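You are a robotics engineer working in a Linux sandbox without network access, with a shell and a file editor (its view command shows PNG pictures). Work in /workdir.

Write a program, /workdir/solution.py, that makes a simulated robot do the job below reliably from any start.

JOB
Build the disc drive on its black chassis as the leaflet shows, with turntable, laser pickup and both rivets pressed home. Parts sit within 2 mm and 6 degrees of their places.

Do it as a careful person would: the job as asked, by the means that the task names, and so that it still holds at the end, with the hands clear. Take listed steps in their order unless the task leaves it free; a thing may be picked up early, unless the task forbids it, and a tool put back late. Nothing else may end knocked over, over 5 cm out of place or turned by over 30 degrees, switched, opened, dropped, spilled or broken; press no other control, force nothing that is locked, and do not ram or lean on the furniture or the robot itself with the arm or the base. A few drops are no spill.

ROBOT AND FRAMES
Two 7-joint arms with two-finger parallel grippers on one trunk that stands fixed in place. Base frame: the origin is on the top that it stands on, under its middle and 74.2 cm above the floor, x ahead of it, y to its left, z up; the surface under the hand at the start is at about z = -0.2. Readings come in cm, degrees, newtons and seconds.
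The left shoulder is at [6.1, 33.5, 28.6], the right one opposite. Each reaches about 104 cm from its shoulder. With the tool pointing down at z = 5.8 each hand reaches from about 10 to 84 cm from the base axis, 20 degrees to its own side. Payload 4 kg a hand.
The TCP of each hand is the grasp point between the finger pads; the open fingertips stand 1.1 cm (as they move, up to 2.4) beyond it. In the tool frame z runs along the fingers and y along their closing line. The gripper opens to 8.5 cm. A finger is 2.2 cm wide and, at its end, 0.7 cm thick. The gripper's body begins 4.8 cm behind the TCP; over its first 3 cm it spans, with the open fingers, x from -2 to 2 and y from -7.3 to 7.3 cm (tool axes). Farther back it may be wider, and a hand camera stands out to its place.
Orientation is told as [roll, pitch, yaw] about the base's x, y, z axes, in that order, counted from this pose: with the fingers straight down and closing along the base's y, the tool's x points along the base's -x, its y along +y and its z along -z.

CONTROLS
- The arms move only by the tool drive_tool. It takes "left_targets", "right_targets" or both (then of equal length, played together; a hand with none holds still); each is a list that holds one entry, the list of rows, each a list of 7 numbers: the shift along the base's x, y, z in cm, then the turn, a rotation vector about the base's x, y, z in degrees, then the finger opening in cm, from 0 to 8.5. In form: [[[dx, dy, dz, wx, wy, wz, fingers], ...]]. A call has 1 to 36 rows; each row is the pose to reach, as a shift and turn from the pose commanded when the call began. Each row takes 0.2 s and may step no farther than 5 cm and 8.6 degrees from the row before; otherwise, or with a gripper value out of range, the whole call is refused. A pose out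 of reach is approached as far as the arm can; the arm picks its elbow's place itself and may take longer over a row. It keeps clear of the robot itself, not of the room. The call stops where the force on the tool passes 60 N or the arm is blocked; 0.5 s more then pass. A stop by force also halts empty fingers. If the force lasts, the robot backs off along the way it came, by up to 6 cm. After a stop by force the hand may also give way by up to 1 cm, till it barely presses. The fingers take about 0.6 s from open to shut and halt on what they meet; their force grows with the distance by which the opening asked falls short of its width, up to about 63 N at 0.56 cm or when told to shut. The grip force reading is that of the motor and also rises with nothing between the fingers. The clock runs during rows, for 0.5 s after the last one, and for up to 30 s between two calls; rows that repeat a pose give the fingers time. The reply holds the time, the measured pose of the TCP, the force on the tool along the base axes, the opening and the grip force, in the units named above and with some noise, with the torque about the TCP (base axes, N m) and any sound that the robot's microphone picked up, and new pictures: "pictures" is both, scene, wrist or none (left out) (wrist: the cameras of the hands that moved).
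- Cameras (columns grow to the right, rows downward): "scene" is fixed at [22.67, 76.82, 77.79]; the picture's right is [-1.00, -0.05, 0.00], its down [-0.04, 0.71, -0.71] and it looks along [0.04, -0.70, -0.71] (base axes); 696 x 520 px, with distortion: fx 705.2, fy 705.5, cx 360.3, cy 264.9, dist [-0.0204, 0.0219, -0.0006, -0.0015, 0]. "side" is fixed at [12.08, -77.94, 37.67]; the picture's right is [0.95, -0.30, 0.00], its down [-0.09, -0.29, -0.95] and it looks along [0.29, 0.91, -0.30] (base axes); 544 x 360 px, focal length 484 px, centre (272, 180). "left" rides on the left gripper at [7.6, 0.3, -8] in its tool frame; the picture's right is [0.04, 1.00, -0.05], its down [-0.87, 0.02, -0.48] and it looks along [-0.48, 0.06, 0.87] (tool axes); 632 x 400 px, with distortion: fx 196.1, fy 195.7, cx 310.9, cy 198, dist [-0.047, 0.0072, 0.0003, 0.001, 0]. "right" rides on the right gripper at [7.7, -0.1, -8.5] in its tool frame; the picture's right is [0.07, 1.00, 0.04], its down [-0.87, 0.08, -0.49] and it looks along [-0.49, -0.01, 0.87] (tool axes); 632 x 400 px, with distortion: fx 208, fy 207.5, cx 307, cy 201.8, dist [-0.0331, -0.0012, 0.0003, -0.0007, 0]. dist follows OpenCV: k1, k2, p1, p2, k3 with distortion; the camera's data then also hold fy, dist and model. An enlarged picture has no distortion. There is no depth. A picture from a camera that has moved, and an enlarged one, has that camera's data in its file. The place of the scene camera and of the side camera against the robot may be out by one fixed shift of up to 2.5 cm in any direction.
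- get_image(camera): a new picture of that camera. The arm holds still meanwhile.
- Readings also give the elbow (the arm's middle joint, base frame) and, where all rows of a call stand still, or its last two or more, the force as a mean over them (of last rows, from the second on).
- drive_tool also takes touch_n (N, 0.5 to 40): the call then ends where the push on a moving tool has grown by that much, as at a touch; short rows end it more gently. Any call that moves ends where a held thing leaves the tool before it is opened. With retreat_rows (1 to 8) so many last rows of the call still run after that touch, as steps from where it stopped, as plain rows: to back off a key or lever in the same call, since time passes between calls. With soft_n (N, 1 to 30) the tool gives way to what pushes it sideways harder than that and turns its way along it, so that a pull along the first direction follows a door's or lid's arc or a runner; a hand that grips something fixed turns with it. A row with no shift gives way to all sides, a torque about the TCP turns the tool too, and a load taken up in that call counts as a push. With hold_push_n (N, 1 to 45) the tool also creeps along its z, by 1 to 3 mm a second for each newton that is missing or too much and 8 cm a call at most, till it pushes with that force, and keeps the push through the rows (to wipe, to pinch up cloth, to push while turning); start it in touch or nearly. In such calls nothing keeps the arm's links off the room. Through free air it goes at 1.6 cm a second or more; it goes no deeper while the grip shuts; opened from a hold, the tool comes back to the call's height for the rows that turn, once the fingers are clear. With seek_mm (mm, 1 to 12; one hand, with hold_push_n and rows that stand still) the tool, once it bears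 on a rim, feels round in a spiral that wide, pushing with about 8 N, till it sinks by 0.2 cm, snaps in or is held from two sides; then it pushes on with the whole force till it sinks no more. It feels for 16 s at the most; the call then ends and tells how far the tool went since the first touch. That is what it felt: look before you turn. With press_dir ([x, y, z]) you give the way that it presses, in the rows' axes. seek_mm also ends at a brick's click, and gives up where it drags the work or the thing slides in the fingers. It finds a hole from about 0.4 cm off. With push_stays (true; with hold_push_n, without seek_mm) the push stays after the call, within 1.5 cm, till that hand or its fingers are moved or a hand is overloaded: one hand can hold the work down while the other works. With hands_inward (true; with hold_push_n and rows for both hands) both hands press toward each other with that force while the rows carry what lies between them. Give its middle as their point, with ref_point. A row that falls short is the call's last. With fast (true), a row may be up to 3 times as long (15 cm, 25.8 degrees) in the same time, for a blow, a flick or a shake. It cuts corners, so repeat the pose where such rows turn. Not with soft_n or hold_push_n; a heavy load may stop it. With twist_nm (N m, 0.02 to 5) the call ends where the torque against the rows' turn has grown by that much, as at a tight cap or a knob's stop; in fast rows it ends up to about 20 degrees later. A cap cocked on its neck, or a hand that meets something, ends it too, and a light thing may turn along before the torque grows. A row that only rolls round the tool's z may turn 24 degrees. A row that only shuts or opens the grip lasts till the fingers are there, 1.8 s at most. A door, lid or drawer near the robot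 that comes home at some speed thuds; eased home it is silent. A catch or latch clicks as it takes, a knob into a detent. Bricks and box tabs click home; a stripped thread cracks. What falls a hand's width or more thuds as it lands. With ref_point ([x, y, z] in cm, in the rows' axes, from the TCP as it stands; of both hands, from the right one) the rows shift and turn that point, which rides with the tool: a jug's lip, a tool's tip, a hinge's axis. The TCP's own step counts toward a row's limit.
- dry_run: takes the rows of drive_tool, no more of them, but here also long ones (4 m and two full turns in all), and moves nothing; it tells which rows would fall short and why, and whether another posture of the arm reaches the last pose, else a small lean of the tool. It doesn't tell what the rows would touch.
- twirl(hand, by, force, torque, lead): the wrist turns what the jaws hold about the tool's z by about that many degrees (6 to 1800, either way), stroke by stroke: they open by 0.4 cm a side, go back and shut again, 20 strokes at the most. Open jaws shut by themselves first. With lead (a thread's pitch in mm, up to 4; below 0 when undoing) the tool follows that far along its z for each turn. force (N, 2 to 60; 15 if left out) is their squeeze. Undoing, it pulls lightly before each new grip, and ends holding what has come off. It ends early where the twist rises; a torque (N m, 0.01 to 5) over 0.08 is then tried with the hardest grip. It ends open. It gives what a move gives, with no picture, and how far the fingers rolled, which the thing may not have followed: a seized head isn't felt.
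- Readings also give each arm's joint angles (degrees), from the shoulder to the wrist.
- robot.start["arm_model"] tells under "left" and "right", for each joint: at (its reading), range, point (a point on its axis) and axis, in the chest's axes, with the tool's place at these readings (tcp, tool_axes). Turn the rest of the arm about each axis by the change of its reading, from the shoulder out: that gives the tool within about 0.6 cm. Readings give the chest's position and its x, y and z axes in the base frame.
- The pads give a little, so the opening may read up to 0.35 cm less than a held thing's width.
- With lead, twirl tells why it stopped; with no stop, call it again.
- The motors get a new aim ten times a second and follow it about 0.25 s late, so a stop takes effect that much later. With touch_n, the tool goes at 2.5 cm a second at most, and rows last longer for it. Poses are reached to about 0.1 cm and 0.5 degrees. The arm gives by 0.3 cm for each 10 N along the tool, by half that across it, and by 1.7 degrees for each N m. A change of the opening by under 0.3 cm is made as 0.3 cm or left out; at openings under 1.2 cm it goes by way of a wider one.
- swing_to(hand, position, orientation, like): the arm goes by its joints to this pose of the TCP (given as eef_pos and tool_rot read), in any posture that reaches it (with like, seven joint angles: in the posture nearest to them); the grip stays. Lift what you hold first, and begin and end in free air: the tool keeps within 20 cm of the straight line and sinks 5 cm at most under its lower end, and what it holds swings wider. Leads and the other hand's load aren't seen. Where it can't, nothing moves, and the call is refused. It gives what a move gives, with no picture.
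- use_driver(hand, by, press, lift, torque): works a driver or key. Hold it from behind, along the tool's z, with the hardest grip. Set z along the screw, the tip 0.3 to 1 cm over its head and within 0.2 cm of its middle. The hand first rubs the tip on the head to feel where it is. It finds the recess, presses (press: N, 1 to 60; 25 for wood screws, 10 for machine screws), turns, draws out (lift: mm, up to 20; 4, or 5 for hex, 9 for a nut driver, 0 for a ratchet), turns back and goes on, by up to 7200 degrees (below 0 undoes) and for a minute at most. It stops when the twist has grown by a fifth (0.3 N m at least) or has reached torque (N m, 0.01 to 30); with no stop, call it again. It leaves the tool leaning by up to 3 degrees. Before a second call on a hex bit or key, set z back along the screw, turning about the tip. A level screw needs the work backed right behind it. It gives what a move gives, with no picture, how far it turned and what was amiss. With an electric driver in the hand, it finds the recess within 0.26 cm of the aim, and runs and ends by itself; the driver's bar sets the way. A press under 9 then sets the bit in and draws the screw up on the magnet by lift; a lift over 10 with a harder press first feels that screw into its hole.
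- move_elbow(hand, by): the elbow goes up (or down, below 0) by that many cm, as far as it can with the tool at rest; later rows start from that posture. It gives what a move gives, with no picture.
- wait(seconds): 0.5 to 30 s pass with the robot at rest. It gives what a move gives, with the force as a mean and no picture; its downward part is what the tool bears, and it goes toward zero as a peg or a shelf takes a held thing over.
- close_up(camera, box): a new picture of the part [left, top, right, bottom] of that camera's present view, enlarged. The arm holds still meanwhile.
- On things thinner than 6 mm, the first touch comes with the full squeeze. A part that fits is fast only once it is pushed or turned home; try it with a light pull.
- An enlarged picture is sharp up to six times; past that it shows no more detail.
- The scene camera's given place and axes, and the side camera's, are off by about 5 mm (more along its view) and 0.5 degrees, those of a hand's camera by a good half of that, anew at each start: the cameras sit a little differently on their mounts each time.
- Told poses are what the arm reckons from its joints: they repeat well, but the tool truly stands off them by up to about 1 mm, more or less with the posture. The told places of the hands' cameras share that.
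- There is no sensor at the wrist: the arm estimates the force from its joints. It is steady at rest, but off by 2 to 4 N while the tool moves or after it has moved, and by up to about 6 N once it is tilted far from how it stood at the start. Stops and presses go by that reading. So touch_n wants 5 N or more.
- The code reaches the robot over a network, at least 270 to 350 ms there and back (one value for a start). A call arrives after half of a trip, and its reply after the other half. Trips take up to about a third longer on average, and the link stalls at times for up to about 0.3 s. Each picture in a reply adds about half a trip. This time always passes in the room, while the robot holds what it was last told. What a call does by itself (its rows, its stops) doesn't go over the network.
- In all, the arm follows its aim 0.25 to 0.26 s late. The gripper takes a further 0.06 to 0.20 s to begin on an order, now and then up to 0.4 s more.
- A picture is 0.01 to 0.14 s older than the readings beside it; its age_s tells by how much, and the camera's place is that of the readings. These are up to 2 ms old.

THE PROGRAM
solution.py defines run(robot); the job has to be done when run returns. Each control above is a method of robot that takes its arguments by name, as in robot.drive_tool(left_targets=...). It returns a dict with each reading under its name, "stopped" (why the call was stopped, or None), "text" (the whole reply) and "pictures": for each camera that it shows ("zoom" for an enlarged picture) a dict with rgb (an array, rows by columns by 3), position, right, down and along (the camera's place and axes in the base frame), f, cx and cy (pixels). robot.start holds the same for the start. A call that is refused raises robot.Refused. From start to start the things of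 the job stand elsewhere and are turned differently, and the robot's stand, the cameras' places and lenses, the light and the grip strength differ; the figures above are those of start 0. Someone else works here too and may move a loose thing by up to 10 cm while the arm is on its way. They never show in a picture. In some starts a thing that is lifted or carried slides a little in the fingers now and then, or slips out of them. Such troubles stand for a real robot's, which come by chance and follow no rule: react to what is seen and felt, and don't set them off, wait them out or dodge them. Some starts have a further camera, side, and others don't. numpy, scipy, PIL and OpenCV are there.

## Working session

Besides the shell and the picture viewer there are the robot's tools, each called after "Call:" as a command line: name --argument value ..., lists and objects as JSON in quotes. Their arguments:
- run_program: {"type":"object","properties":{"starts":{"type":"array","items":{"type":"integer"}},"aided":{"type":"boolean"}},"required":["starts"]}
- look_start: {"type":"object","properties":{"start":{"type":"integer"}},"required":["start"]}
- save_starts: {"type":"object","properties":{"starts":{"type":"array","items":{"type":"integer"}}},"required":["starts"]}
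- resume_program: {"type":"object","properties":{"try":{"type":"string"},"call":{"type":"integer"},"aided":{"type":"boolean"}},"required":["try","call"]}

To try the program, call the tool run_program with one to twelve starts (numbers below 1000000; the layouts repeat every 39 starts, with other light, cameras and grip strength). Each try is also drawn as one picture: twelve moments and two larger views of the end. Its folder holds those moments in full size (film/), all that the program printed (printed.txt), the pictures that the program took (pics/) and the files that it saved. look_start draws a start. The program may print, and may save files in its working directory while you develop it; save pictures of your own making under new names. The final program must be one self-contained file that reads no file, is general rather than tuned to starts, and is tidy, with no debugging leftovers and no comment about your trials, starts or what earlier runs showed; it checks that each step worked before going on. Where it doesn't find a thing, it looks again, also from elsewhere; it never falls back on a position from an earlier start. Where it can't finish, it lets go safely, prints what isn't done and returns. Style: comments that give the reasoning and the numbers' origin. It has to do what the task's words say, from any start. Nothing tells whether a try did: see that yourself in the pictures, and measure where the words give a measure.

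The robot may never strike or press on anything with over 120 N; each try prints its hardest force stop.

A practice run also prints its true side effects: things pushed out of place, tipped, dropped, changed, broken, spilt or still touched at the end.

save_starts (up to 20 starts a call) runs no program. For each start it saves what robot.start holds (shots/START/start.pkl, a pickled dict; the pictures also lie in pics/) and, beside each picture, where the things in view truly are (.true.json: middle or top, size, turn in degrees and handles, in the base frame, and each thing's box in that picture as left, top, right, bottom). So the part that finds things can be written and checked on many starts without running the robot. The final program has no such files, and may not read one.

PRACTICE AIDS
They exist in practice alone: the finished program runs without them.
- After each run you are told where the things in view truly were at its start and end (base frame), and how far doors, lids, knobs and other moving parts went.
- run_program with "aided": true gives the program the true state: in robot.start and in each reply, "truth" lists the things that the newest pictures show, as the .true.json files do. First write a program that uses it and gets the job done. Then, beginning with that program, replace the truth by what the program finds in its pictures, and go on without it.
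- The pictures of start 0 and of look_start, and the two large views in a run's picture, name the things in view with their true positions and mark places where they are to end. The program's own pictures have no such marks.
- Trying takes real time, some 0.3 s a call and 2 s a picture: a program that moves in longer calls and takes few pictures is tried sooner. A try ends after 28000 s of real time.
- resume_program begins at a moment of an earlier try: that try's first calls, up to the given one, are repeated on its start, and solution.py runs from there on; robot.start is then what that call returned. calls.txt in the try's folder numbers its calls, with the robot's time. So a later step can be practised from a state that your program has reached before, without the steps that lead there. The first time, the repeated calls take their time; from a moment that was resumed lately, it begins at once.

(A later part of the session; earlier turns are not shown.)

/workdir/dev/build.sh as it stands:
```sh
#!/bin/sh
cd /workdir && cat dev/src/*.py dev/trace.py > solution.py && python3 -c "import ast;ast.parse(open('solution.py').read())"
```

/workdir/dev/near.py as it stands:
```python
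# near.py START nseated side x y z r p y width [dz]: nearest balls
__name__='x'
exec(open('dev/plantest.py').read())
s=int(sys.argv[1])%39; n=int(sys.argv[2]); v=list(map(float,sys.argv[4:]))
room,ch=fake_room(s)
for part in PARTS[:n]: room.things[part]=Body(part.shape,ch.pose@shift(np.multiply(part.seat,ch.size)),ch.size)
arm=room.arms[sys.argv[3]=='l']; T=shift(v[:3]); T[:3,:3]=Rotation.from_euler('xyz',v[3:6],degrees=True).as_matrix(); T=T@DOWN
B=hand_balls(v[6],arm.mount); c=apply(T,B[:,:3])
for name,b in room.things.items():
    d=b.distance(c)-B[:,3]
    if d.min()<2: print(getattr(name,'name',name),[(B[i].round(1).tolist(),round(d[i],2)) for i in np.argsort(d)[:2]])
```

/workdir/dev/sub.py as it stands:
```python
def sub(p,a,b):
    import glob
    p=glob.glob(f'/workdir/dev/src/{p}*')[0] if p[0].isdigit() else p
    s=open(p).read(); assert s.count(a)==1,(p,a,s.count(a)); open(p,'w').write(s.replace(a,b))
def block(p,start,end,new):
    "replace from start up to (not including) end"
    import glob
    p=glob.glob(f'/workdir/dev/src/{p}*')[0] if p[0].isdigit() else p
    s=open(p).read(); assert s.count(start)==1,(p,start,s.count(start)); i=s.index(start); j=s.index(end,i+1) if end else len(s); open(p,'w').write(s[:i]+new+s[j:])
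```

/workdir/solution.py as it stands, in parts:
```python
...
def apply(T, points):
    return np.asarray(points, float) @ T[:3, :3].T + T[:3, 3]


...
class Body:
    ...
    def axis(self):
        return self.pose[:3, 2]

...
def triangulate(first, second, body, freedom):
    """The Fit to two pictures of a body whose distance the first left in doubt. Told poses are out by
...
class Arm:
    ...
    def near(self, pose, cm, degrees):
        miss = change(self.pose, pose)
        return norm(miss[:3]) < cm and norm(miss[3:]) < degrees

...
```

View /workdir/view/m.png

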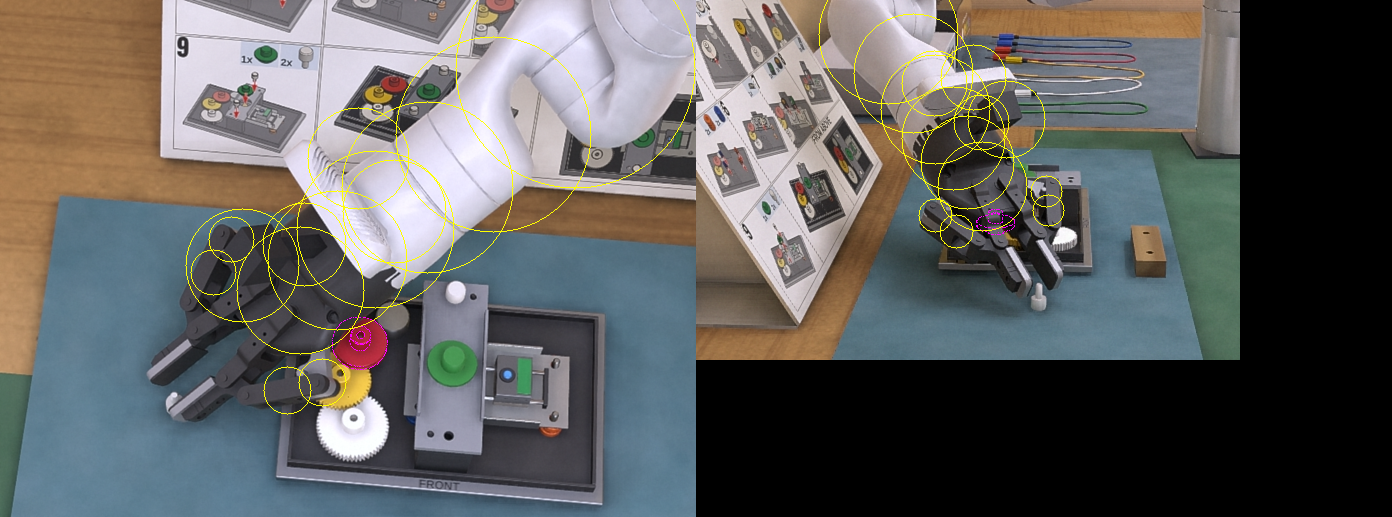

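```bash
cd /workdir && python3 - <<'E'
exec(open('dev/sub.py').read())
block('40',"    balls += [(0, 0, -9, 4), (0, 0, -12, 4.3)","    return np.array(balls)","""    balls += [(x, y, z, 3.4) for x in (-1.5, 1.5) for y in (-1.5, 1.5) for z in (-9.7, -12.5)]
    balls += [(0, 0, -7.5, 2.7), (0, 0, -15.5, 5), (0, 0, -19, 5.2), (0, 0, -24, 5.8), (0, 0, -30, 7)]
    balls += [(*apply(camera, (0, 0, -1.2)), 3.3), (5, 0, -12, 2.5), *[(5.3, y, -17, 3) for y in (-3, 0, 3)]]
""")
E
sh dev/build.sh; grep -c _run2 solution.py; OMP_NUM_THREADS=1 python3 dev/plantest.py rivet 23 1
```

```text
0
23 [ 30.  -16.9] rive r c26 l24/66 s31 | rive l c24 l12/78 s8 11s
1 [33.9 -9.1] rive Sl r c23 l12/78 s6 | rive r c22 l60/30 s4 18s
```

Call:
run_program --starts '[79,80,81,87,89,90,98,101,107,108,91,97]'

```text
start 79: the program ran to its end; ended at 973 s after 512 calls; force stops 0; side effects: none; picture: runs/018_start79/film.png
truly, at the start (base frame, cm): rubber damper middle [50.5, 14.6, -0.3], turned -47.0 degrees; rubber damper middle [19.7, 22.3, -0.3], turned -6.0 degrees; rubber damper middle [27.0, 10.8, 0.6], turned 13.0 degrees; rubber damper middle [25.5, 18.9, 0.6], turned -8.0 degrees; motor frame middle [37.4, -27.5, 0.8], turned 138.0 degrees; large gear middle [46.6, 16.7, 0.8], turned -18.0 degrees; double gear middle [32.9, 11.5, 1.1], turned -55.0 degrees; belt pulley middle [42.7, 5.7, 1.0], turned 135.0 degrees; clamp bridge middle [22.8, -27.4, 0.5], turned -177.0 degrees; disc clamper middle [19.0, 6.2, 0.5], turned 33.0 degrees; laser pickup middle [15.1, -38.4, -0.2], turned 54.0 degrees; disc turntable middle [27.6, -28.2, 0.6], turned 103.0 degrees; push rivet middle [16.3, -20.5, -0.3], turned -141.0 degrees; push rivet middle [37.2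, 16.7, 0.6], turned -174.0 degrees; drive chassis middle [33.9, -9.1, 2.8], turned -94.0 degrees; teal job board middle [33.0, -9.0, 0.3], turned -94.0 degrees
truly, at the end (base frame, cm): rubber damper middle [35.9, -7.6, 1.7], turned 132.0 degrees; rubber damper middle [32.2, -7.2, 1.7], turned 5.0 degrees; rubber damper middle [35.3, -16.2, 1.7], turned 16.0 degrees; rubber damper middle [31.5, -16.0, 1.7], turned -20.0 degrees; motor frame middle [33.7, -11.7, 3.3], turned -94.0 degrees; large gear middle [31.1, -3.0, 2.0], turned -17.0 degrees; double gear middle [34.1, -2.1, 2.2], turned -28.0 degrees; belt pulley middle [36.5, -3.4, 2.9], turned 162.0 degrees; clamp bridge middle [33.9, -9.1, 5.6], turned -94.0 degrees; disc clamper middle [33.9, -9.1, 5.7], turned -25.0 degrees; laser pickup middle [33.6, -13.2, 3.9], turned -95.0 degrees; disc turntable middle [33.9, -9.1, 4.0], turned 93.0 degrees; push rivet middle [29.0, -8.8, 5.3], turned 118.0 degrees; push rivet middle [38.8, -9.5, 5.3], turned 118.0 degrees; small disc player middle [51.5, -66.5, 2.4], turned -94.0 degrees; white signal plug middle [33.6, -70.9, 0.0], turned 51.0 degrees
Trying again: the fingers missed the laser pickup.
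Trying again: the fingers missed the laser pickup.
Trying again: the fingers missed the laser pickup.
The drive is built.

start 80: the program ran to its end; ended at 761 s after 406 calls; force stops 0; side effects: none; picture: runs/018_start80/film.png
truly, at the start (base frame, cm): rubber damper middle [31.1, 12.9, 0.0], turned -59.0 degrees; rubber damper middle [40.6, 8.2, 0.9], turned -88.0 degrees; rubber damper middle [27.1, 7.0, 0.9], turned 49.0 degrees; rubber damper middle [30.0, -4.0, 0.9], turned -77.0 degrees; motor frame middle [41.6, -38.9, 1.1], turned -36.0 degrees; large gear middle [48.9, 9.2, 1.1], turned 55.0 degrees; double gear middle [42.1, 1.3, 1.4], turned -15.0 degrees; belt pulley middle [36.1, -0.9, 1.3], turned 106.0 degrees; clamp bridge middle [24.7, -33.8, 0.7], turned -179.0 degrees; disc clamper middle [26.0, 0.7, 1.2], turned -61.0 degrees; laser pickup middle [30.1, -37.3, 0.9], turned -48.0 degrees; disc turntable middle [20.1, -21.7, 0.8], turned -52.0 degrees; push rivet middle [18.5, 3.3, -0.1], turned -83.0 degrees; push rivet middle [19.0, -8.7, -0.1], turned 144.0 degrees; drive chassis middle [35.8, -17.4, 3.2], turned -92.0 degrees; disc drive leaflet middle [61.6, -17.9, 12.4], turned -94.0 degrees
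truly, at the end (base frame, cm): rubber damper middle [37.8, -15.8, 2.1], turned -122.0 degrees; rubber damper middle [33.9, -15.6, 2.1], turned -95.0 degrees; rubber damper middle [37.5, -24.8, 2.1], turned 54.0 degrees; rubber damper middle [33.5, -24.7, 2.1], turned -75.0 degrees; motor frame middle [35.7, -20.3, 3.6], turned -92.0 degrees; large gear middle [32.6, -11.2, 2.3], turned 55.0 degrees; double gear middle [35.7, -10.1, 2.6], turned -36.0 degrees; belt pulley middle [38.2, -11.4, 3.3], turned 83.0 degrees; clamp bridge middle [35.7, -17.5, 6.1], turned -92.0 degrees; disc clamper middle [35.8, -17.5, 6.2], turned -23.0 degrees; laser pickup middle [35.6, -21.8, 4.4], turned -91.0 degrees; disc turntable middle [35.8, -17.5, 4.4], turned -75.0 degrees; push rivet middle [40.9, -17.6, 5.8], turned 29.0 degrees; push rivet middle [30.6, -17.3, 5.8], turned 37.0 degrees; green signal plug middle [37.2, -66.9, -0.2], turned 87.0 degrees; green signal plug middle [35.3, -63.0, -0.2], turned 115.0 degrees
The drive is built.

start 81: the program ran to its end; ended at 779 s after 422 calls; force stops 0; side effects: none; picture: runs/018_start81/film.png
truly, at the start (base frame, cm): rubber damper middle [19.9, 21.2, 1.4], turned -44.0 degrees; rubber damper middle [16.6, 32.4, 1.4], turned -163.0 degrees; rubber damper middle [23.7, 34.7, 0.5], turned 123.0 degrees; rubber damper middle [13.4, 35.2, 0.5], turned 54.0 degrees; motor frame middle [34.5, -14.7, 1.6], turned 87.0 degrees; large gear middle [38.2, 29.2, 1.6], turned 146.0 degrees; double gear middle [40.3, 19.9, 1.9], turned 71.0 degrees; belt pulley middle [16.0, 3.5, 1.8], turned 128.0 degrees; clamp bridge middle [18.0, -13.5, 1.2], turned -178.0 degrees; disc clamper middle [31.4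, 18.9, 1.7], turned -13.0 degrees; laser pickup middle [12.2, 11.6, 0.9], turned -54.0 degrees; disc turntable middle [27.3, -19.5, 1.3], turned -129.0 degrees; push rivet middle [19.1, 16.5, 1.3], turned -97.0 degrees; push rivet middle [11.1, -17.8, 0.4], turned -124.0 degrees; disc drive leaflet middle [55.5, 2.7, 13.7], turned -92.0 degrees; drive chassis middle [29.4, 3.6, 3.7], turned -92.0 degrees
truly, at the end (base frame, cm): rubber damper middle [31.5, 5.4, 2.6], turned -137.0 degrees; rubber damper middle [27.5, 5.5, 2.6], turned -117.0 degrees; rubber damper middle [31.1, -3.8, 2.6], turned 119.0 degrees; rubber damper middle [27.1, -3.7, 2.6], turned 56.0 degrees; motor frame middle [29.3, 0.8, 4.2], turned -92.0 degrees; large gear middle [26.3, 10.0, 2.8], turned 144.0 degrees; double gear middle [29.4, 11.0, 3.1], turned 67.0 degrees; belt pulley middle [31.9, 9.7, 3.8], turned 132.0 degrees; clamp bridge middle [29.5, 3.6, 6.6], turned -92.0 degrees; disc clamper middle [29.5, 3.6, 6.8], turned -92.0 degrees; laser pickup middle [29.3, -0.8, 4.9], turned -92.0 degrees; disc turntable middle [29.4, 3.6, 4.9], turned -126.0 degrees; push rivet middle [24.2, 3.8, 6.3], turned 165.0 degrees; push rivet middle [34.6, 3.4, 6.3], turned -105.0 degrees; home theatre amplifier middle [48.4, -80.6, 4.7], turned -92.0 degrees; yellow signal plug middle [33.6, -65.8, 0.3], turned 46.0 degrees
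The drive is built.

start 87: the program ran to its end; ended at 971 s after 508 calls; force stops 0; side effects: none; picture: runs/018_start87/film.png
truly, at the start (base frame, cm): rubber damper middle [27.8, 17.5, 1.3], turned -167.0 degrees; rubber damper middle [17.8, 11.6, 0.3], turned 72.0 degrees; rubber damper middle [17.3, 19.5, 0.3], turned -18.0 degrees; rubber damper middle [26.4, 24.5, 1.3], turned -150.0 degrees; motor frame middle [44.5, -19.6, 1.5], turned 74.0 degrees; large gear middle [39.5, 30.0, 1.1], turned 122.0 degrees; double gear middle [31.9, 21.6, 1.8], turned -86.0 degrees; belt pulley middle [46.7, 14.5, 1.7], turned -85.0 degrees; clamp bridge middle [27.2, -20.5, 1.1], turned 175.0 degrees; disc clamper middle [22.8, 13.7, 1.6], turned 6.0 degrees; laser pickup middle [21.5, -33.1, 0.8], turned -9.0 degrees; disc turntable middle [38.2, -26.6, 1.2], turned -180.0 degrees; push rivet middle [25.1, 1.5, 1.2], turned 53.0 degrees; push rivet middle [20.2, -24.1, 0.3], turned -112.0 degrees; drive chassis middle [35.9, -1.3, 3.6], turned -85.0 degrees; teal job board middle [34.9, -1.3, 1.0], turned -85.0 degrees
truly, at the end (base frame, cm): rubber damper middle [37.7, 0.7, 2.5], turned 35.0 degrees; rubber damper middle [33.7, 0.3, 2.5], turned 103.0 degrees; rubber damper middle [34.5, -8.9, 2.5], turned -15.0 degrees; rubber damper middle [38.5, -8.5, 2.5], turned -123.0 degrees; motor frame middle [36.1, -4.1, 4.1], turned -85.0 degrees; large gear middle [31.9, 4.7, 2.7], turned 116.0 degrees; double gear middle [34.9, 6.1, 3.0], turned -86.0 degrees; belt pulley middle [37.7, 5.1, 3.7], turned -77.0 degrees; clamp bridge middle [35.9, -1.2, 6.5], turned 95.0 degrees; disc clamper middle [35.9, -1.2, 6.7], turned 8.0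 degrees; laser pickup middle [36.2, -5.7, 4.8], turned -87.0 degrees; disc turntable middle [35.9, -1.3, 4.8], turned 132.0 degrees; push rivet middle [35.6, -20.4, 1.2], turned -60.0 degrees; push rivet middle [39.2, 6.6, 2.4], turned -170.0 degrees; yellow signal lead middle [32.7, -69.2, -0.1]; yellow signal plug middle [46.7, -62.5, 0.2], turned 97.0 degrees
Trying again: the large gear isn't where it was.
Trying again: the rear orange damper has turned in the fingers.
Trying again: the fingers missed the rear rivet.
Trying again: the rear rivet isn't where it was.
Trying again: the fingers missed the rear rivet.
Trying again: the fingers can't get at the rear rivet.
Trying again: the fingers can't get at the rear rivet.
Trying again: the rear rivet slipped out.
Trying again: the rear rivet isn't where it was.
Stopped: the rear rivet couldn't be fitted.
Not done: rear rivet, front rivet.

start 89: the program ran to its end; ended at 768 s after 425 calls; force stops 1, the hardest at 65 N; side effects: drive rivet1 is still touched; picture: runs/018_start89/film.png
truly, at the start (base frame, cm): rubber damper middle [15.3, 28.5, 0.1], turned 92.0 degrees; rubber damper middle [21.3, 33.3, 0.9], turned -143.0 degrees; rubber damper middle [40.0, 37.5, 0.0], turned -174.0 degrees; rubber damper middle [17.0, 33.2, 0.9], turned -93.0 degrees; motor frame middle [41.3, -12.0, 1.1], turned 92.0 degrees; large gear middle [46.8, 33.4, 1.1], turned 54.0 degrees; double gear middle [41.3, 27.7, 1.4], turned 127.0 degrees; belt pulley middle [23.4, 0.6, 1.3], turned 69.0 degrees; clamp bridge middle [24.3, -12.9, 0.7], turned 177.0 degrees; disc clamper middle [30.8, 27.3, 1.2], turned 136.0 degrees; laser pickup middle [28.1, -23.3, 0.9], turned 31.0 degrees; disc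 turntable middle [33.5, -12.6, 0.8], turned -144.0 degrees; push rivet middle [32.1, 23.1, 0.8], turned 169.0 degrees; push rivet middle [21.3, 19.6, 0.8], turned 149.0 degrees; drive chassis middle [34.3, 6.3, 3.2], turned -87.0 degrees; disc drive leaflet middle [60.4, 7.6, 13.2], turned -87.0 degrees
truly, at the end (base frame, cm): rubber damper middle [32.3, 8.0, 2.1], turned 25.0 degrees; rubber damper middle [36.3, 8.3, 2.1], turned 136.0 degrees; rubber damper middle [36.7, -1.0, 2.1], turned -145.0 degrees; rubber damper middle [32.7, -1.2, 2.1], turned -93.0 degrees; motor frame middle [34.5, 3.5, 3.7], turned -87.0 degrees; large gear middle [30.6, 12.4, 2.3], turned 57.0 degrees; double gear middle [33.6, 13.7, 2.6], turned 131.0 degrees; belt pulley middle [36.3, 12.7, 3.3], turned 67.0 degrees; clamp bridge middle [34.3, 6.4, 6.2], turned 93.0 degrees; disc clamper middle [34.2, 6.1, 6.8], turned 161.0 degrees; laser pickup middle [34.6, 1.9, 4.4], turned -87.0 degrees; disc turntable middle [34.4, 6.4, 4.5], turned 156.0 degrees; push rivet middle [39.6, 6.6, 6.0], turned -85.0 degrees; push rivet middle [29.0, 6.2, 6.1], turned 149.0 degrees; drive chassis middle [34.3, 6.3, 3.2], turned -87.0 degrees; teal job board middle [33.3, 6.3, 0.6], turned -87.0 degrees
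Trying again: the disc clamper isn't where it was.
Stopped: 50 is not a number from 1 to 45.
Not parked: the right hand stopped on its way: stopped in row 2 (right hand): the force on the tool passed its limit at 65 N (the readings are from after the stop); the commanded pose is now the measured one.
Not done: front rivet.

start 90: the program ran to its end; ended at 956 s after 493 calls; force stops 0; side effects: none; picture: runs/018_start90/film.png
truly, at the start (base frame, cm): rubber damper middle [22.3, 15.7, 0.7], turned 28.0 degrees; rubber damper middle [36.0, 26.4, -0.2], turned -117.0 degrees; rubber damper middle [29.2, 12.1, 0.7], turned 82.0 degrees; rubber damper middle [16.5, 21.9, -0.2], turned 53.0 degrees; motor frame middle [47.0, -21.0, 0.9], turned -76.0 degrees; large gear middle [41.6, 25.4, 0.9], turned -92.0 degrees; double gear middle [36.9, 16.6, 1.2], turned 96.0 degrees; belt pulley middle [22.4, -6.8, 1.1], turned 3.0 degrees; clamp bridge middle [27.9, -24.5, 0.5], turned -164.0 degrees; disc clamper middle [33.1, 19.5, 1.0], turned -5.0 degrees; laser pickup middle [33.7, -34.5, -0.2], turned 22.0 degrees; disc turntable middle [23.6, -11.2, 0.6], turned -68.0 degrees; push rivet middle [25.2, 1.5, 0.6], turned 58.0 degrees; push rivet middle [23.2, 22.9, 0.6], turned -178.0 degrees; drive chassis middle [35.8, -3.3, 2.9], turned -84.0 degrees; teal job board middle [34.8, -3.4, 0.4], turned -84.0 degrees
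truly, at the end (base frame, cm): rubber damper middle [37.6, -1.3, 1.9], turned -29.0 degrees; rubber damper middle [33.7, -1.7, 1.9], turned 128.0 degrees; rubber damper middle [38.5, -10.3, 1.9], turned 87.0 degrees; rubber damper middle [34.6, -10.7, 1.9], turned 56.0 degrees; motor frame middle [36.2, -6.0, 3.4], turned -84.0 degrees; large gear middle [31.9, 2.4, 2.1], turned -87.0 degrees; double gear middle [34.7, 3.9, 2.3], turned 107.0 degrees; belt pulley middle [37.4, 3.0, 3.1], turned -3.0 degrees; clamp bridge middle [35.9, -3.3, 5.8], turned -84.0 degrees; disc clamper middle [35.8, -3.2, 6.0], turned -73.0 degrees; laser pickup middle [36.3, -7.6, 4.1], turned -85.0 degrees; disc turntable middle [35.9, -3.3, 4.2], turned -100.0 degrees; push rivet middle [30.7, -3.9, 5.5], turned -167.0 degrees; push rivet middle [40.9, -2.8, 5.6], turned -131.0 degrees; white signal lead middle [38.3, -62.0, -0.7]; yellow signal plug middle [44.0, -70.4, -0.4], turned 52.0 degrees
Trying again: the rear rivet isn't where it was.
The drive is built.

start 98: the program ran to its end; ended at 1406 s after 663 calls; force stops 0; side effects: none; picture: runs/018_start98/film.png
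truly, at the start (base frame, cm): rubber damper middle [30.6, 30.7, 0.6], turned 82.0 degrees; rubber damper middle [25.0, 18.9, 0.6], turned 127.0 degrees; rubber damper middle [27.2, 31.2, 0.6], turned 91.0 degrees; rubber damper middle [44.8, 27.8, 0.6], turned 157.0 degrees; motor frame middle [41.1, -17.4, 0.8], turned -88.0 degrees; large gear middle [48.6, 31.4, 0.9], turned -8.0 degrees; double gear middle [39.5, 22.2, 1.1], turned 79.0 degrees; belt pulley middle [47.9, 8.4, 1.0], turned -53.0 degrees; clamp bridge middle [21.0, -16.4, 0.5], turned 66.0 degrees; disc clamper middle [18.7, -26.3, 0.1], turned 99.0 degrees; laser pickup middle [33.2, -12.2, 0.7], turned 53.0 degrees; disc turntable middle [37.0, -26.9, -0.3], turned -61.0 degrees; push rivet middle [28.5, 18.0, 0.6], turned -24.0 degrees; push rivet middle [22.0, 5.8, 0.6], turned -85.0 degrees; disc drive leaflet middle [60.8, 3.2, 12.8], turned -91.0 degrees; drive chassis middle [34.8, 3.8, 3.0], turned -91.0 degrees
truly, at the end (base frame, cm): rubber damper middle [36.8, 5.6, 1.8], turned -40.0 degrees; rubber damper middle [32.8, 5.7, 1.8], turned 175.0 degrees; rubber damper middle [32.6, -3.5, 1.8], turned 102.0 degrees; rubber damper middle [36.6, -3.6, 1.8], turned 154.0 degrees; motor frame middle [34.7, 1.0, 3.5], turned -91.0 degrees; large gear middle [31.5, 10.2, 2.1], turned -4.0 degrees; double gear middle [34.6, 11.3, 2.4], turned 80.0 degrees; belt pulley middle [37.3, 10.0, 3.1], turned -26.0 degrees; clamp bridge middle [34.8, 3.8, 5.9], turned 89.0 degrees; disc clamper middle [34.8, 3.9, 6.1], turned 98.0 degrees; laser pickup middle [34.7, -0.6, 4.2], turned -92.0 degrees; disc turntable middle [34.8, 3.8, 4.2], turned -113.0 degrees; push rivet middle [38.1, -2.8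, 1.8], turned -140.0 degrees; push rivet middle [40.0, 3.7, 5.6], turned -124.0 degrees; yellow signal plug middle [39.4, -68.2, -0.4], turned 90.0 degrees; yellow signal plug middle [42.6, -68.0, -0.4], turned 53.0 degrees
Trying again: the rear blue damper doesn't go in.
Trying again: the front blue damper doesn't go in.
Trying again: the front blue damper slipped out.
Trying again: the rear rivet didn't stay in its seat.
Trying again: the fingers can't get at the rear rivet.
Trying again: the front rivet isn't where it was.
Trying again: the front rivet isn't where it was.
Trying again: the fingers can't get at the front rivet.
Trying again: the fingers can't get at the front rivet.
Trying again: the fingers can't get at the front rivet.
Trying again: the fingers can't get at the front rivet.
Trying again: the fingers can't get at the front rivet.
Stopped: the front rivet couldn't be fitted.
Not done: front rivet.

start 101: the program ran to its end; ended at 467 s after 253 calls; force stops 0; side effects: none; picture: runs/018_start101/film.png
truly, at the start (base frame, cm): rubber damper middle [39.1, 13.2, 0.4], turned 149.0 degrees; rubber damper middle [27.8, -0.9, 1.3], turned 113.0 degrees; rubber damper middle [15.1, -0.3, 0.4], turned -54.0 degrees; rubber damper middle [23.7, 14.6, 0.4], turned 102.0 degrees; motor frame middle [34.5, -40.0, 1.5], turned 160.0 degrees; large gear middle [45.7, 9.6, 1.4], turned -24.0 degrees; double gear middle [32.6, 2.1, 1.8], turned -89.0 degrees; belt pulley middle [38.8, 0.6, 1.7], turned 127.0 degrees; clamp bridge middle [17.1, -34.9, 1.1], turned 157.0 degrees; disc clamper middle [17.7, -14.9, 1.6], turned 96.0 degrees; laser pickup middle [16.4, -25.9, 1.3], turned 22.0 degrees; disc turntable middle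 [23.5, -45.0, 0.8], turned -169.0 degrees; push rivet middle [21.9, -1.2, 1.2], turned -36.0 degrees; push rivet middle [33.8, 11.7, 0.4], turned 88.0 degrees; disc drive leaflet middle [55.9, -19.5, 12.9], turned -96.0 degrees; drive chassis middle [30.0, -16.9, 3.5], turned -96.0 degrees
truly, at the end (base frame, cm): rubber damper middle [32.1, -15.4, 2.4], turned -164.0 degrees; rubber damper middle [28.3, -15.0, 2.4], turned 114.0 degrees; rubber damper middle [31.2, -24.0, 2.4], turned -57.0 degrees; rubber damper middle [27.4, -23.7, 2.4], turned 104.0 degrees; motor frame middle [29.8, -19.5, 3.9], turned -96.0 degrees; large gear middle [27.4, -10.7, 2.7], turned 10.0 degrees; double gear middle [30.5, -9.9, 2.9], turned -80.0 degrees; belt pulley middle [32.8, -11.2, 3.6], turned 121.0 degrees; clamp bridge middle [17.1, -34.9, 1.1], turned 157.0 degrees; disc clamper middle [17.7, -14.9, 1.6], turned 96.0 degrees; laser pickup middle [16.4, -25.9, 1.3], turned 22.0 degrees; disc turntable middle [30.1, -16.9, 4.7], turned -107.0 degrees; push rivet middle [22.0, -1.2, 1.2], turned -61.0 degrees; push rivet middle [33.8, 11.7, 0.4], turned 88.0 degrees; small disc player middle [46.5, -71.0, 3.2], turned -98.0 degrees; green signal plug middle [31.7, -66.0, 0.3], turned 84.0 degrees
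Stopped: 50 is not a number from 1 to 45.
Not done: turntable, laser pickup, clamp bridge, disc clamper, rear rivet, front rivet.

start 107: the program ran to its end; ended at 503 s after 279 calls; force stops 0; side effects: none; picture: runs/018_start107/film.png
truly, at the start (base frame, cm): rubber damper middle [28.5, -1.8, 1.4], turned -115.0 degrees; rubber damper middle [45.9, 15.5, 0.6], turned 177.0 degrees; rubber damper middle [34.4, 10.9, 1.4], turned 9.0 degrees; rubber damper middle [21.3, 5.0, 1.4], turned 62.0 degrees; motor frame middle [40.8, -35.1, 1.6], turned -10.0 degrees; large gear middle [22.5, -17.8, 1.7], turned 139.0 degrees; double gear middle [46.6, -13.6, 1.9], turned 35.0 degrees; belt pulley middle [22.5, -23.7, 1.8], turned -145.0 degrees; clamp bridge middle [22.4, -33.4, 1.3], turned 180.0 degrees; disc clamper middle [35.3, 5.0, 1.7], turned -134.0 degrees; laser pickup middle [31.3, -43.4, 1.5], turned -17.0 degrees; disc turntable middle [30.8, -32.7, 1.4], turned -72.0 degrees; push rivet middle [43.0, 10.8, 1.4], turned -97.0 degrees; push rivet middle [18.7, -31.9, 0.5], turned -27.0 degrees; disc drive leaflet middle [61.4, -14.2, 13.4], turned -89.0 degrees; drive chassis middle [35.8, -15.5, 3.8], turned -90.0 degrees
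truly, at the end (base frame, cm): rubber damper middle [33.7, -13.7, 2.6], turned -147.0 degrees; rubber damper middle [37.8, -13.7, 2.6], turned -92.0 degrees; rubber damper middle [37.8, -22.9, 2.6], turned 5.0 degrees; rubber damper middle [33.8, -23.0, 2.6], turned 67.0 degrees; motor frame middle [35.7, -18.4, 4.3], turned -90.0 degrees; large gear middle [32.3, -9.3, 2.9], turned 141.0 degrees; double gear middle [35.4, -8.1, 3.1], turned 35.0 degrees; belt pulley middle [38.1, -9.3, 3.9], turned -157.0 degrees; clamp bridge middle [22.4, -33.4, 1.3], turned 180.0 degrees; disc clamper middle [35.3, 5.0, 1.7], turned -134.0 degrees; laser pickup middle [31.3, -43.4, 1.5], turned -17.0 degrees; disc turntable middle [35.7, -15.6, 5.0], turned -78.0 degrees; push rivet middle [43.1, 10.8, 1.4], turned -7.0 degrees; push rivet middle [18.7, -31.9, 0.5], turned -27.0 degrees; green signal plug middle [42.3, -64.2, 0.4], turned 90.0 degrees; green signal plug middle [42.3, -58.4, 0.4], turned 90.0 degrees
Stopped: 50 is not a number from 1 to 45.
Not done: turntable, laser pickup, clamp bridge, disc clamper, rear rivet, front rivet.

start 108: the program ran to its end; ended at 622 s after 332 calls; force stops 0; side effects: none; picture: runs/018_start108/film.png
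truly, at the start (base frame, cm): rubber damper middle [32.2, 27.9, 1.4], turned -180.0 degrees; rubber damper middle [27.4, 19.6, 1.4], turned -16.0 degrees; rubber damper middle [14.5, 32.0, 0.6], turned 12.0 degrees; rubber damper middle [23.8, 31.4, 0.7], turned -174.0 degrees; motor frame middle [42.8, -13.5, 1.6], turned 63.0 degrees; large gear middle [41.3, 34.4, 1.2], turned 27.0 degrees; double gear middle [45.5, -2.4, 1.9], turned 68.0 degrees; belt pulley middle [41.8, 27.3, 1.8], turned 150.0 degrees; clamp bridge middle [27.2, -15.4, 1.3], turned 170.0 degrees; disc clamper middle [25.2, -4.4, 1.7], turned 17.0 degrees; laser pickup middle [19.4, -18.7, 0.6], turned 50.0 degrees; disc turntable middle [33.9, -27.0, 0.5], turned -175.0 degrees; push rivet middle [22.5, 0.3, 1.4], turned 172.0 degrees; push rivet middle [20.9, 15.6, 1.4], turned 149.0 degrees; drive chassis middle [34.5, 3.6, 3.6], turned -84.0 degrees; teal job board middle [33.5, 3.5, 1.1], turned -84.0 degrees
truly, at the end (base frame, cm): rubber damper middle [36.2, 5.5, 2.6], turned -178.0 degrees; rubber damper middle [32.3, 5.1, 2.6], turned -49.0 degrees; rubber damper middle [37.1, -3.3, 2.6], turned 9.0 degrees; rubber damper middle [33.3, -3.7, 2.6], turned -73.0 degrees; motor frame middle [34.7, 1.0, 4.1], turned -84.0 degrees; large gear middle [30.6, 9.1, 2.8], turned 29.0 degrees; double gear middle [33.4, 10.6, 3.1], turned 77.0 degrees; belt pulley middle [36.0, 9.7, 3.8], turned 156.0 degrees; clamp bridge middle [27.2, -15.4, 1.3], turned 170.0 degrees; disc clamper middle [25.2, -4.4, 1.7], turned 17.0 degrees; laser pickup middle [19.4, -18.7, 0.6], turned 50.0 degrees; disc turntable middle [33.9, -27.0, 0.5], turned -175.0 degrees; push rivet middle [22.5, 0.4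, 1.4], turned 85.0 degrees; push rivet middle [20.9, 15.7, 1.4], turned 63.0 degrees; yellow signal plug middle [43.2, -65.6, 0.5], turned 44.0 degrees; yellow signal lead middle [33.1, -62.6, 0.2]
Trying again: the turntable isn't where it was.
Trying again: the turntable isn't where it was.
Trying again: the turntable isn't where it was.
Trying again: the turntable isn't where it was.
Trying again: the turntable isn't where it was.
Trying again: the turntable isn't where it was.
Trying again: the turntable isn't where it was.
Stopped: the turntable couldn't be fitted.
Not done: turntable, laser pickup, clamp bridge, disc clamper, rear rivet, front rivet.

start 91: the program ran to its end; ended at 794 s after 453 calls; force stops 0; side effects: none; picture: runs/018_start91/film.png
truly, at the start (base frame, cm): rubber damper middle [24.9, 9.0, 1.5], turned 37.0 degrees; rubber damper middle [24.2, 20.6, 0.6], turned -174.0 degrees; rubber damper middle [48.8, 22.5, 0.6], turned -121.0 degrees; rubber damper middle [44.1, 22.5, 0.6], turned 11.0 degrees; motor frame middle [38.8, -27.4, 1.7], turned -104.0 degrees; large gear middle [18.6, 22.0, 0.9], turned 107.0 degrees; double gear middle [44.7, 0.8, 1.9], turned 159.0 degrees; belt pulley middle [31.0, 9.9, 1.8], turned 170.0 degrees; clamp bridge middle [23.7, -27.8, 1.3], turned -179.0 degrees; disc clamper middle [29.7, -26.6, 1.7], turned 96.0 degrees; laser pickup middle [17.7, -37.8, 0.6], turned 156.0 degrees; disc turntable middle [16.7, -8.5, 0.6], turned -24.0 degrees; push rivet middle [16.8, -19.1, 0.6], turned -26.0 degrees; push rivet middle [21.6, 5.9, 1.4], turned -111.0 degrees; disc drive leaflet middle [60.0, -8.3, 13.7], turned -90.0 degrees; green signal plug middle [40.2, -48.0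, 0.5], turned 109.0 degrees
truly, at the end (base frame, cm): rubber damper middle [35.7, -6.8, 2.6], turned 84.0 degrees; rubber damper middle [32.0, -6.8, 2.6], turned 110.0 degrees; rubber damper middle [35.8, -15.4, 2.6], turned -120.0 degrees; rubber damper middle [32.0, -15.4, 2.6], turned 17.0 degrees; motor frame middle [33.9, -11.0, 4.1], turned -90.0 degrees; large gear middle [30.6, -2.6, 2.8], turned 111.0 degrees; double gear middle [33.5, -1.5, 3.1], turned 170.0 degrees; belt pulley middle [36.0, -2.6, 3.8], turned 165.0 degrees; clamp bridge middle [33.9, -8.4, 6.4], turned -90.0 degrees; disc clamper middle [33.8, -8.5, 6.5], turned 123.0 degrees; laser pickup middle [33.9, -12.5, 4.8], turned -90.0 degrees; disc turntable middle [33.9, -8.4, 4.8], turned -28.0 degrees; push rivet middle [29.0, -8.5, 6.1], turned 66.0 degrees; push rivet middle [38.7, -8.4, 6.1], turned 98.0 degrees; white signal plug middle [38.5, -63.5, 0.5], turned 50.0 degrees; white signal plug middle [41.9, -65.2, 0.5], turned 99.0 degrees
Trying again: the laser pickup doesn't go in.
The drive is built.

start 97: the program ran to its end; ended at 702 s after 385 calls; force stops 0; side effects: none; picture: runs/018_start97/film.png
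truly, at the start (base frame, cm): rubber damper middle [32.7, 2.8, 1.1], turned -10.0 degrees; rubber damper middle [29.3, 16.6, 0.3], turned -53.0 degrees; rubber damper middle [37.7, 16.6, 0.3], turned 22.0 degrees; rubber damper middle [22.7, 9.4, 1.1], turned -165.0 degrees; motor frame middle [41.4, -32.1, 1.3], turned 24.0 degrees; large gear middle [38.6, 10.8, 1.4], turned 103.0 degrees; double gear middle [45.9, -17.8, 1.6], turned -13.0 degrees; belt pulley middle [42.8, 0.1, 1.5], turned -98.0 degrees; clamp bridge middle [24.1, -33.4, 1.0], turned 3.0 degrees; disc clamper middle [21.1, -18.8, 1.4], turned 131.0 degrees; laser pickup middle [32.7, -29.6, 1.2], turned -62.0 degrees; disc turntable middle [28.5, -42.6, 0.7], turned 159.0 degrees; push rivet middle [18.4, -12.6, 0.2], turned -89.0 degrees; push rivet middle [16.4, 2.0, 0.2], turned 89.0 degrees; disc drive leaflet middle [60.8, -14.0, 13.3], turned -91.0 degrees; drive chassis middle [34.8, -13.7, 3.4], turned -91.0 degrees
truly, at the end (base frame, cm): rubber damper middle [32.9, -12.0, 2.3], turned -22.0 degrees; rubber damper middle [36.7, -12.0, 2.3], turned 10.0 degrees; rubber damper middle [36.6, -20.9, 2.3], turned 21.0 degrees; rubber damper middle [32.7, -20.9, 2.3], turned -152.0 degrees; motor frame middle [34.8, -16.5, 3.8], turned -91.0 degrees; large gear middle [31.5, -7.7, 2.5], turned 99.0 degrees; double gear middle [34.5, -6.6, 2.8], turned -7.0 degrees; belt pulley middle [37.1, -7.8, 3.5], turned -98.0 degrees; clamp bridge middle [24.1, -33.4, 1.0], turned 3.0 degrees; disc clamper middle [21.1, -18.8, 1.4], turned 131.0 degrees; laser pickup middle [34.8, -18.0, 4.5], turned -90.0 degrees; disc turntable middle [34.8, -13.8, 4.6], turned -146.0 degrees; push rivet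 middle [18.4, -12.6, 0.2], turned -89.0 degrees; push rivet middle [16.4, 2.0, 0.2], turned 89.0 degrees; white signal plug middle [38.1, -66.9, 0.2], turned 77.0 degrees; green signal plug middle [42.5, -65.2, 0.2], turned 83.0 degrees
Trying again: the front orange damper doesn't show between the fingers.
Trying again: the right hand stopped on its way: stopped in row 10 (right hand): the held thing left the tool; the commanded pose is now the measured one.
Trying again: the laser pickup isn't where it was.
Stopped: 50 is not a number from 1 to 45.
Not done: laser pickup, clamp bridge, disc clamper, rear rivet, front rivet.
```

```bash
cd /workdir; dev/ins 018 'turnt|pickup|rivet'; for r in 101 107 97 89; do echo "--$r"; dev/lg 018_start$r | grep -a -B13 REFUSED | grep -av move_ | sed "s/ q \[[^]]*\]//; s/'hold_push_n'://; s/'press_dir'[^}]*//" | cut -c1-150 | tail -11; done; grep -ah '^pressed' runs/01[68]*/log.txt | awk '{print $NF}' | sort | uniq -c
```

```text
101: t0 d0.07 H
107: t0 d0.08 H
108: t0 T | t11 T | t22 T | t33 T | t44 T | t55 T | t66 T
79: t0 d0.09 H | lpi L29 T | lpi1 L29 T | lpi2 L29 T | lpi3 L29 d0.47 d0.2 H | rri L78 d0.63 H | fri L78 d0.7 H
80: t0 d0.06 H | lpi d0.05 H | rri L23 d0.77 H | fri L36 d0.79 H
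81: t0 d0.11 H | lpi d0.05 H | rri L78 d0.68 H | fri L77 d0.64 H
87: t0 d-0.01 H | lpi L30 d0.29 H | rri L72 T | rri1 L66 T | rri2 T | rri3 T | rri4 T | rri5 L36 d1.59 T | rri6 T
89: t0 d0.01 H | lpi d0.11 H | rri L66 d0.67 H | fri L78 d0.48 H
90: t0 d0.56 d-0.04 H | lpi d0.12 H | rri L78 T | rri1 L30 d0.85 H | fri L35 d0.89 H
91: t0 d0.05 H | lpi L29 d0.38 d0.38 d0.37 S-0.05 T | lpi1 d0.01 H | rri L77 d0.77 H | fri L65 d0.84 H
97: t0 d0.13 H | lpi T | lpi1 d0.08 H
98: t0 d0.04 H | lpi d0 H | rri L78 d1.1 d1.04 d1.02 S0.84 T | rri1 T | rri2 L78 d1.02 d1.03 d1.04 S0.45 H | fri T | fri1 T | fri2 T | fri3 T | fri4 T | fri5 T | fri6 T
--101
behold 0.7 0.76 109.27 [0.01 0.03 0.02 -2.98 0.03 0]
  #243 449/577s r drive 1  [30.05 -16.9 10.06] [0.2 0.5 145.5] F [-0.4 -0.2 -0.4] w 0 66.6  
  #244 450/577s r drive 1  [29.94 -16.94 8.85] [0.3 0 144.4] F [-1 0.4 1.3] w 0 66.5  
  #245 451/578s r drive 1  [29.95 -16.93 8.9] [0.2 0 144.5] F [-1.1 0.4 1.4] w 0 65.8  
  #246 454/582s r drive 10 {'touch_n': 7} [30.06 -16.87 7.64] [0.2 0 144.5] F [-1.2 -0.5 5.8] w 0 77.4  {'heard': 'snap'}
touched [0.05 0.05 -0.02 -0.09 -0.07 0.27]
  #247 455/587s r drive 4 { 12 } [30.05 -16.87 7.62] [0 0.1 144.5] F [-0.7 -0.9 13.1] w 0 77.8  
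  #248 457/592s r drive 4 { 22 } [30.05 -16.88 7.6] [-0.2 0.1 144.5] F [-2.2 -0.5 23.7] w 0 77.9  
  #249 459/597s r drive 4 { 32 } [30.05 -16.88 7.59] [-0.4 0.2 144.5] F [-1.4 -1.1 33.6] w 0 77.2  
  #250 460/603s r drive 4 { 41 } [30.05 -16.9 7.59] [-0.7 0.1 144.1] F [-2.5 0.4 41.5] w 0 77.9  
   REFUSED drive_tool 50 is not a number from 1 to 45
--107
behold 0.65 0.62 82.56 [-0.02 -0.03 0.05 2.37 -3.08 0]
  #269 484/617s r drive 1  [35.54 -15.51 10.49] [0.1 -14.7 158.2] F [1 0.4 -0.7] w 0 25.7  
  #270 485/618s r drive 3  [35.81 -15.5 9.24] [0.2 0 165.3] F [0.9 -1.5 0.3] w 0 25.5  
  #271 486/618s r drive 1  [35.76 -15.59 9.21] [0.2 0 165.3] F [0.8 -1.4 -0.2] w 0 25.2  
  #272 490/622s r drive 10 {'touch_n': 7} [35.82 -15.52 8.11] [0.3 0 165.3] F [1.5 -2.2 0] w 0 26 TOUCH {'heard': 'snap'}
touched [0.04 0.02 0.13 -0.25 0.13 0.01]
  #273 491/625s r drive 4 { 12 } [35.77 -15.58 8.03] [0.1 0.3 165.3] F [0.3 -2.1 11.7] w 0 23.1  
  #274 493/630s r drive 4 { 22 } [35.75 -15.59 8.01] [-0.2 0.5 165.3] F [0.9 -1.5 22.7] w 0 23.2  
  #275 494/633s r drive 4 { 32 } [35.75 -15.59 7.99] [-0.3 0.6 165.4] F [-0.9 -1.7 34.8] w 0 22.3  
  #276 496/637s r drive 4 { 41 } [35.74 -15.6 7.99] [-0.6 0.9 165.3] F [-1.1 -3 43.8] w 0 22.9  
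   REFUSED drive_tool 50 is not a number from 1 to 45
--97
behold 0.74 0.65 145.99 [0 0.01 0.04 -1.83 -1 0.47]
  #375 682/832s r drive 1  [34.5 -18.04 10.06] [-0.3 -15 179.5] F [0.7 0.6 -0.7] w 1.45 0  
  #376 685/834s r drive 13  [34.7 -18 8.44] [0.1 0.4 -90.4] F [1.1 0.4 0.9] w 1.45 0.1  
  #377 686/835s r drive 1  [34.71 -18.02 8.44] [0 0.3 -90.6] F [0.9 0.2 0.8] w 1.45 0.1  
  #378 689/838s r drive 9 {'touch_n': 7} [34.74 -18.08 7.52] [0 0.3 -90.6] F [1.8 0.3 1] w 1.45 0 TOUCH {'heard': 'snap'}
touched [0.05 -0.05 0.15 0.19 -0.06 -0.05]
  #379 690/843s r drive 4 { 12 } [34.72 -18.06 7.49] [0.2 0 -90.6] F [3.3 -0.5 11.6] w 1.45 0.6  
  #380 692/847s r drive 4 { 22 } [34.71 -18.06 7.47] [0.3 -0.1 -90.6] F [2.7 -0.8 21.9] w 1.47 1.2  
  #381 694/851s r drive 4 { 32 } [34.7 -18.06 7.47] [0.5 -0.1 -90.6] F [2.1 -0.5 32.2] w 1.47 1.9  
  #382 696/855s r drive 4 { 41 } [34.68 -18.06 7.46] [0.6 -0.1 -90.6] F [1.4 -0.5 41.8] w 1.51 3.7  
   REFUSED drive_tool 50 is not a number from 1 to 45
--89
behold 0.65 0.96 24.41 [0 0 0.56 -0.4 -0.73 0]
  #416 750/938s r drive 1  [27.21 6.82 11.53] [-0.3 78.4 157.4] F [-0.2 2.3 -1.8] w 0 28.2  
  #417 755/941s r drive 13  [29.13 6.05 11.32] [0 -0.1 153.2] F [1.3 0.6 -0.1] w 0 28.2  
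  #418 756/942s r drive 1  [29.12 6.05 11.31] [0 -0.1 152.7] F [2.2 -0.1 2.1] w 0 28.7  
  #419 759/947s r drive 14 {'touch_n': 7} [29.22 6.06 9.49] [0 0 152.7] F [0.6 -0.4 7.1] w 0 25.5  {'heard': 'snap'}
touched [0.03 0.03 0.06 0.03 0.01 -0.21]
  #420 761/953s r drive 4 { 12 } [29.17 6 9.43] [-0.3 0 152.7] F [0.5 0.3 13.1] w 0 25.7  
  #421 763/960s r drive 4 { 22 } [29.17 5.98 9.41] [-0.5 0.1 152.7] F [0.5 -0.8 22.4] w 0 26.2  
  #422 764/966s r drive 4 { 32 } [29.16 5.97 9.4] [-0.9 0.1 152.7] F [-0.4 -1.8 33.6] w 0 25.7  
  #423 766/973s r drive 4 { 41 } [29.16 5.97 9.39] [-1.1 0.1 152.7] F [-1.7 -3.7 45] w 0 25.7  
   REFUSED drive_tool 50 is not a number from 1 to 45
      9 12
     18 22
     14 32
```

```bash
cd /workdir && cat > dev/seg <<'E'
#!/bin/sh
# seg RUN 'from' 'to' : digest of a log section (only touch/grip moves)
/workdir/dev/lg $1 | awk -v a="^== $2" -v b="^== $3" '$0~b{p=0} $0~a{p=1} p' | grep -av '^grounded\|^chassis' | awk '/^  #/{n=$1; if(!/touch|seek|hold_push|stopped/)next} /^inspect/{printf "i(%s %s %s) ",$2,$3,$4; next} /^in hand/{printf "h(%s %s %s %s %s) ",$3,$6,$7,$8,$9$10; next} /^(plan|TROUBLE|behold|half)/{$0=$0" "n} {print}' | sed "s/ q \[[^]]*\]//; s/{'touch_n': 7} //; s/{'hold_push[^}]*}/PUSH/; s/ [0-9]*\/[0-9]*s / /; s/ drive [0-9]* / /" | cut -c1-${4:-230}
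E
chmod +x dev/seg; dev/seg 018_start87 'rear rivet 0' 'xx' | grep -av '^scan.*\[\]$'
```

```text
== rear rivet 0
i(0.71 0.89 65.57) i(0.69 0.84 117.13) lies [25.29 1.74 1.24] 90.57 0.87
plan False 9.51 left 0.57 0 0 #377
before grip 0.55 0.63 17.27 [-0.08 0.02 0 0 0 -0.29]
  #382 l [25.89 1.66 3.21] [0.6 0 -9.6] F [-1.7 1 1.7] w 3.29 0.1  
gripped 2.29 2.32 19.4
h(0.48 [-0.09 -0.01 0 -0.010) h(0.47 [-0.08 -0.02 -0.02 -0.20.24)   #388 l [35.35 -19.44 3.22] [0 0.1 119.8] F [-0.9 1.1 1.6] w 2.32 18.5  
i(0.73 0.87 61.32) i(0.67 0.81 101.75) lies [35.62 -19.77 1.52] 88.99 1.16
plan True 15.12 left 16.99 72.14 0.36 #394
before grip 0.55 0.62 21.58 [0.37 0.12 0 -0.01 0.02 -0.23]
  #400 l [37.62 -18.76 3.35] [-0.1 -17.1 -150.4] F [0.2 0.6 1.4] w 2.32 0  
gripped 1.3 0.87 0.3
gripped 1.3 0.55 0.0
TROUBLE the fingers missed the rear rivet #404
== rear rivet 1
i(0.73 0.91 70.38) i(0.64 0.75 86.41) lies [35.71 -20.07 1.7] 89.07 1.34
plan True 16.62 left 23.07 66.14 0.18 #409
before grip 0.13 0.1 -71.95 [-0.05 -0.05 0 0 0 -0.13]
TROUBLE the rear rivet isn't where it was #412
== rear rivet 2
scan [23.79 -11.13 0.61] (14 False) 2s [('rear rivet' [20.2 -23.4 1])]
scan [25.52 -29.05 0.61] (14 False) 1s [('front rivet' [35.3 -20 1.2])]
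i(0.73 0.89 67.42) i(0.74 0.89 142.58) lies [20.28 -23.95 0.38] 88.59 0.03
plan False 9.85 left 9.11 6 0 #432
before grip 0.59 0.78 36.56 [0.2 0.02 0 0 0 -0.34]
  #438 l [20.32 -24.02 2.74] [-1.6 -8.9 158.3] F [-0.5 0.8 4.8] w 3.29 0  
gripped 2.29 1.89 0.1
  #441 l  [20.39 -23.98 2.63] [-1.5 -9.1 158.4] F [0.7 0.4 1.9] w 1.47 0.5 stopped in row 1 (left hand): the held thing left the tool; the commanded pose is now the measured one 
gripped 2.29 1.47 0.5
TROUBLE the fingers missed the rear rivet #442
== rear rivet 3
i(0.67 0.84 48.39) i(0.65 0.84 98.25) lies [20.61 -23.87 -0.03] 89.76 -0.38
TROUBLE the fingers can't get at the rear rivet #447
== rear rivet 4
i(0.67 0.84 49.29) i(0.64 0.83 93.04) lies [20.61 -23.86 -0.12] 89.91 -0.48
TROUBLE the fingers can't get at the rear rivet #453
== rear rivet 5
scan [23.79 -11.13 0.61] (14 False) 1s [('rear rivet' [20.2 -23.9 0.5])]
scan [25.52 -29.05 0.61] (14 False) 1s [('front rivet' [35.3 -20.1 1.3])]
i(0.76 0.92 72.29) i(0.72 0.87 134.9) lies [20.32 -24.11 0.41] 87.07 0.06
plan True 30.52 left 51.07 36.27 0.73 #474
before grip 0.79 0.86 22.7 [0.32 0 0 0 0 0.63]
  #488 l [21.34 -22.44 2.59] [0 51.1 63.6] F [2.2 0.9 4.3] w 1.77 0.1  
gripped 1.3 1.13 17.7
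h(0.7 [0.04 0.06 0 00) h(0.71 [0.04 0.06 -0.01 0.02-0.02) h(0.06 [0 0 0 00) h(0.08 [0 0 1.1 00) h(0.31 [0.12 0.06 0.64 -4.081.46)   #496 l  [40.31 -2.58 10.06] [0.4 -37.1 69.3] F [3.4 1.3 -0.1] w 0.99 0 stopped in row 1 (left hand
  #499 l [40.23 -2.76 8.94] [0.4 -40 69.4] F [1 2 2] w 0.97 0.1 TOUCH 
down [0.01 0.01 1.59 -0.14 0.18 0.11] entry 1.3 lift 0.65
TROUBLE the rear rivet slipped out #499
== rear rivet 6
scan [41.14 -0.57 0.61] (7 True) 5s [('rear rivet' [39.2 -3.9 2.4])]
i(0.29 0 2.2) TROUBLE the rear rivet isn't where it was #504
```

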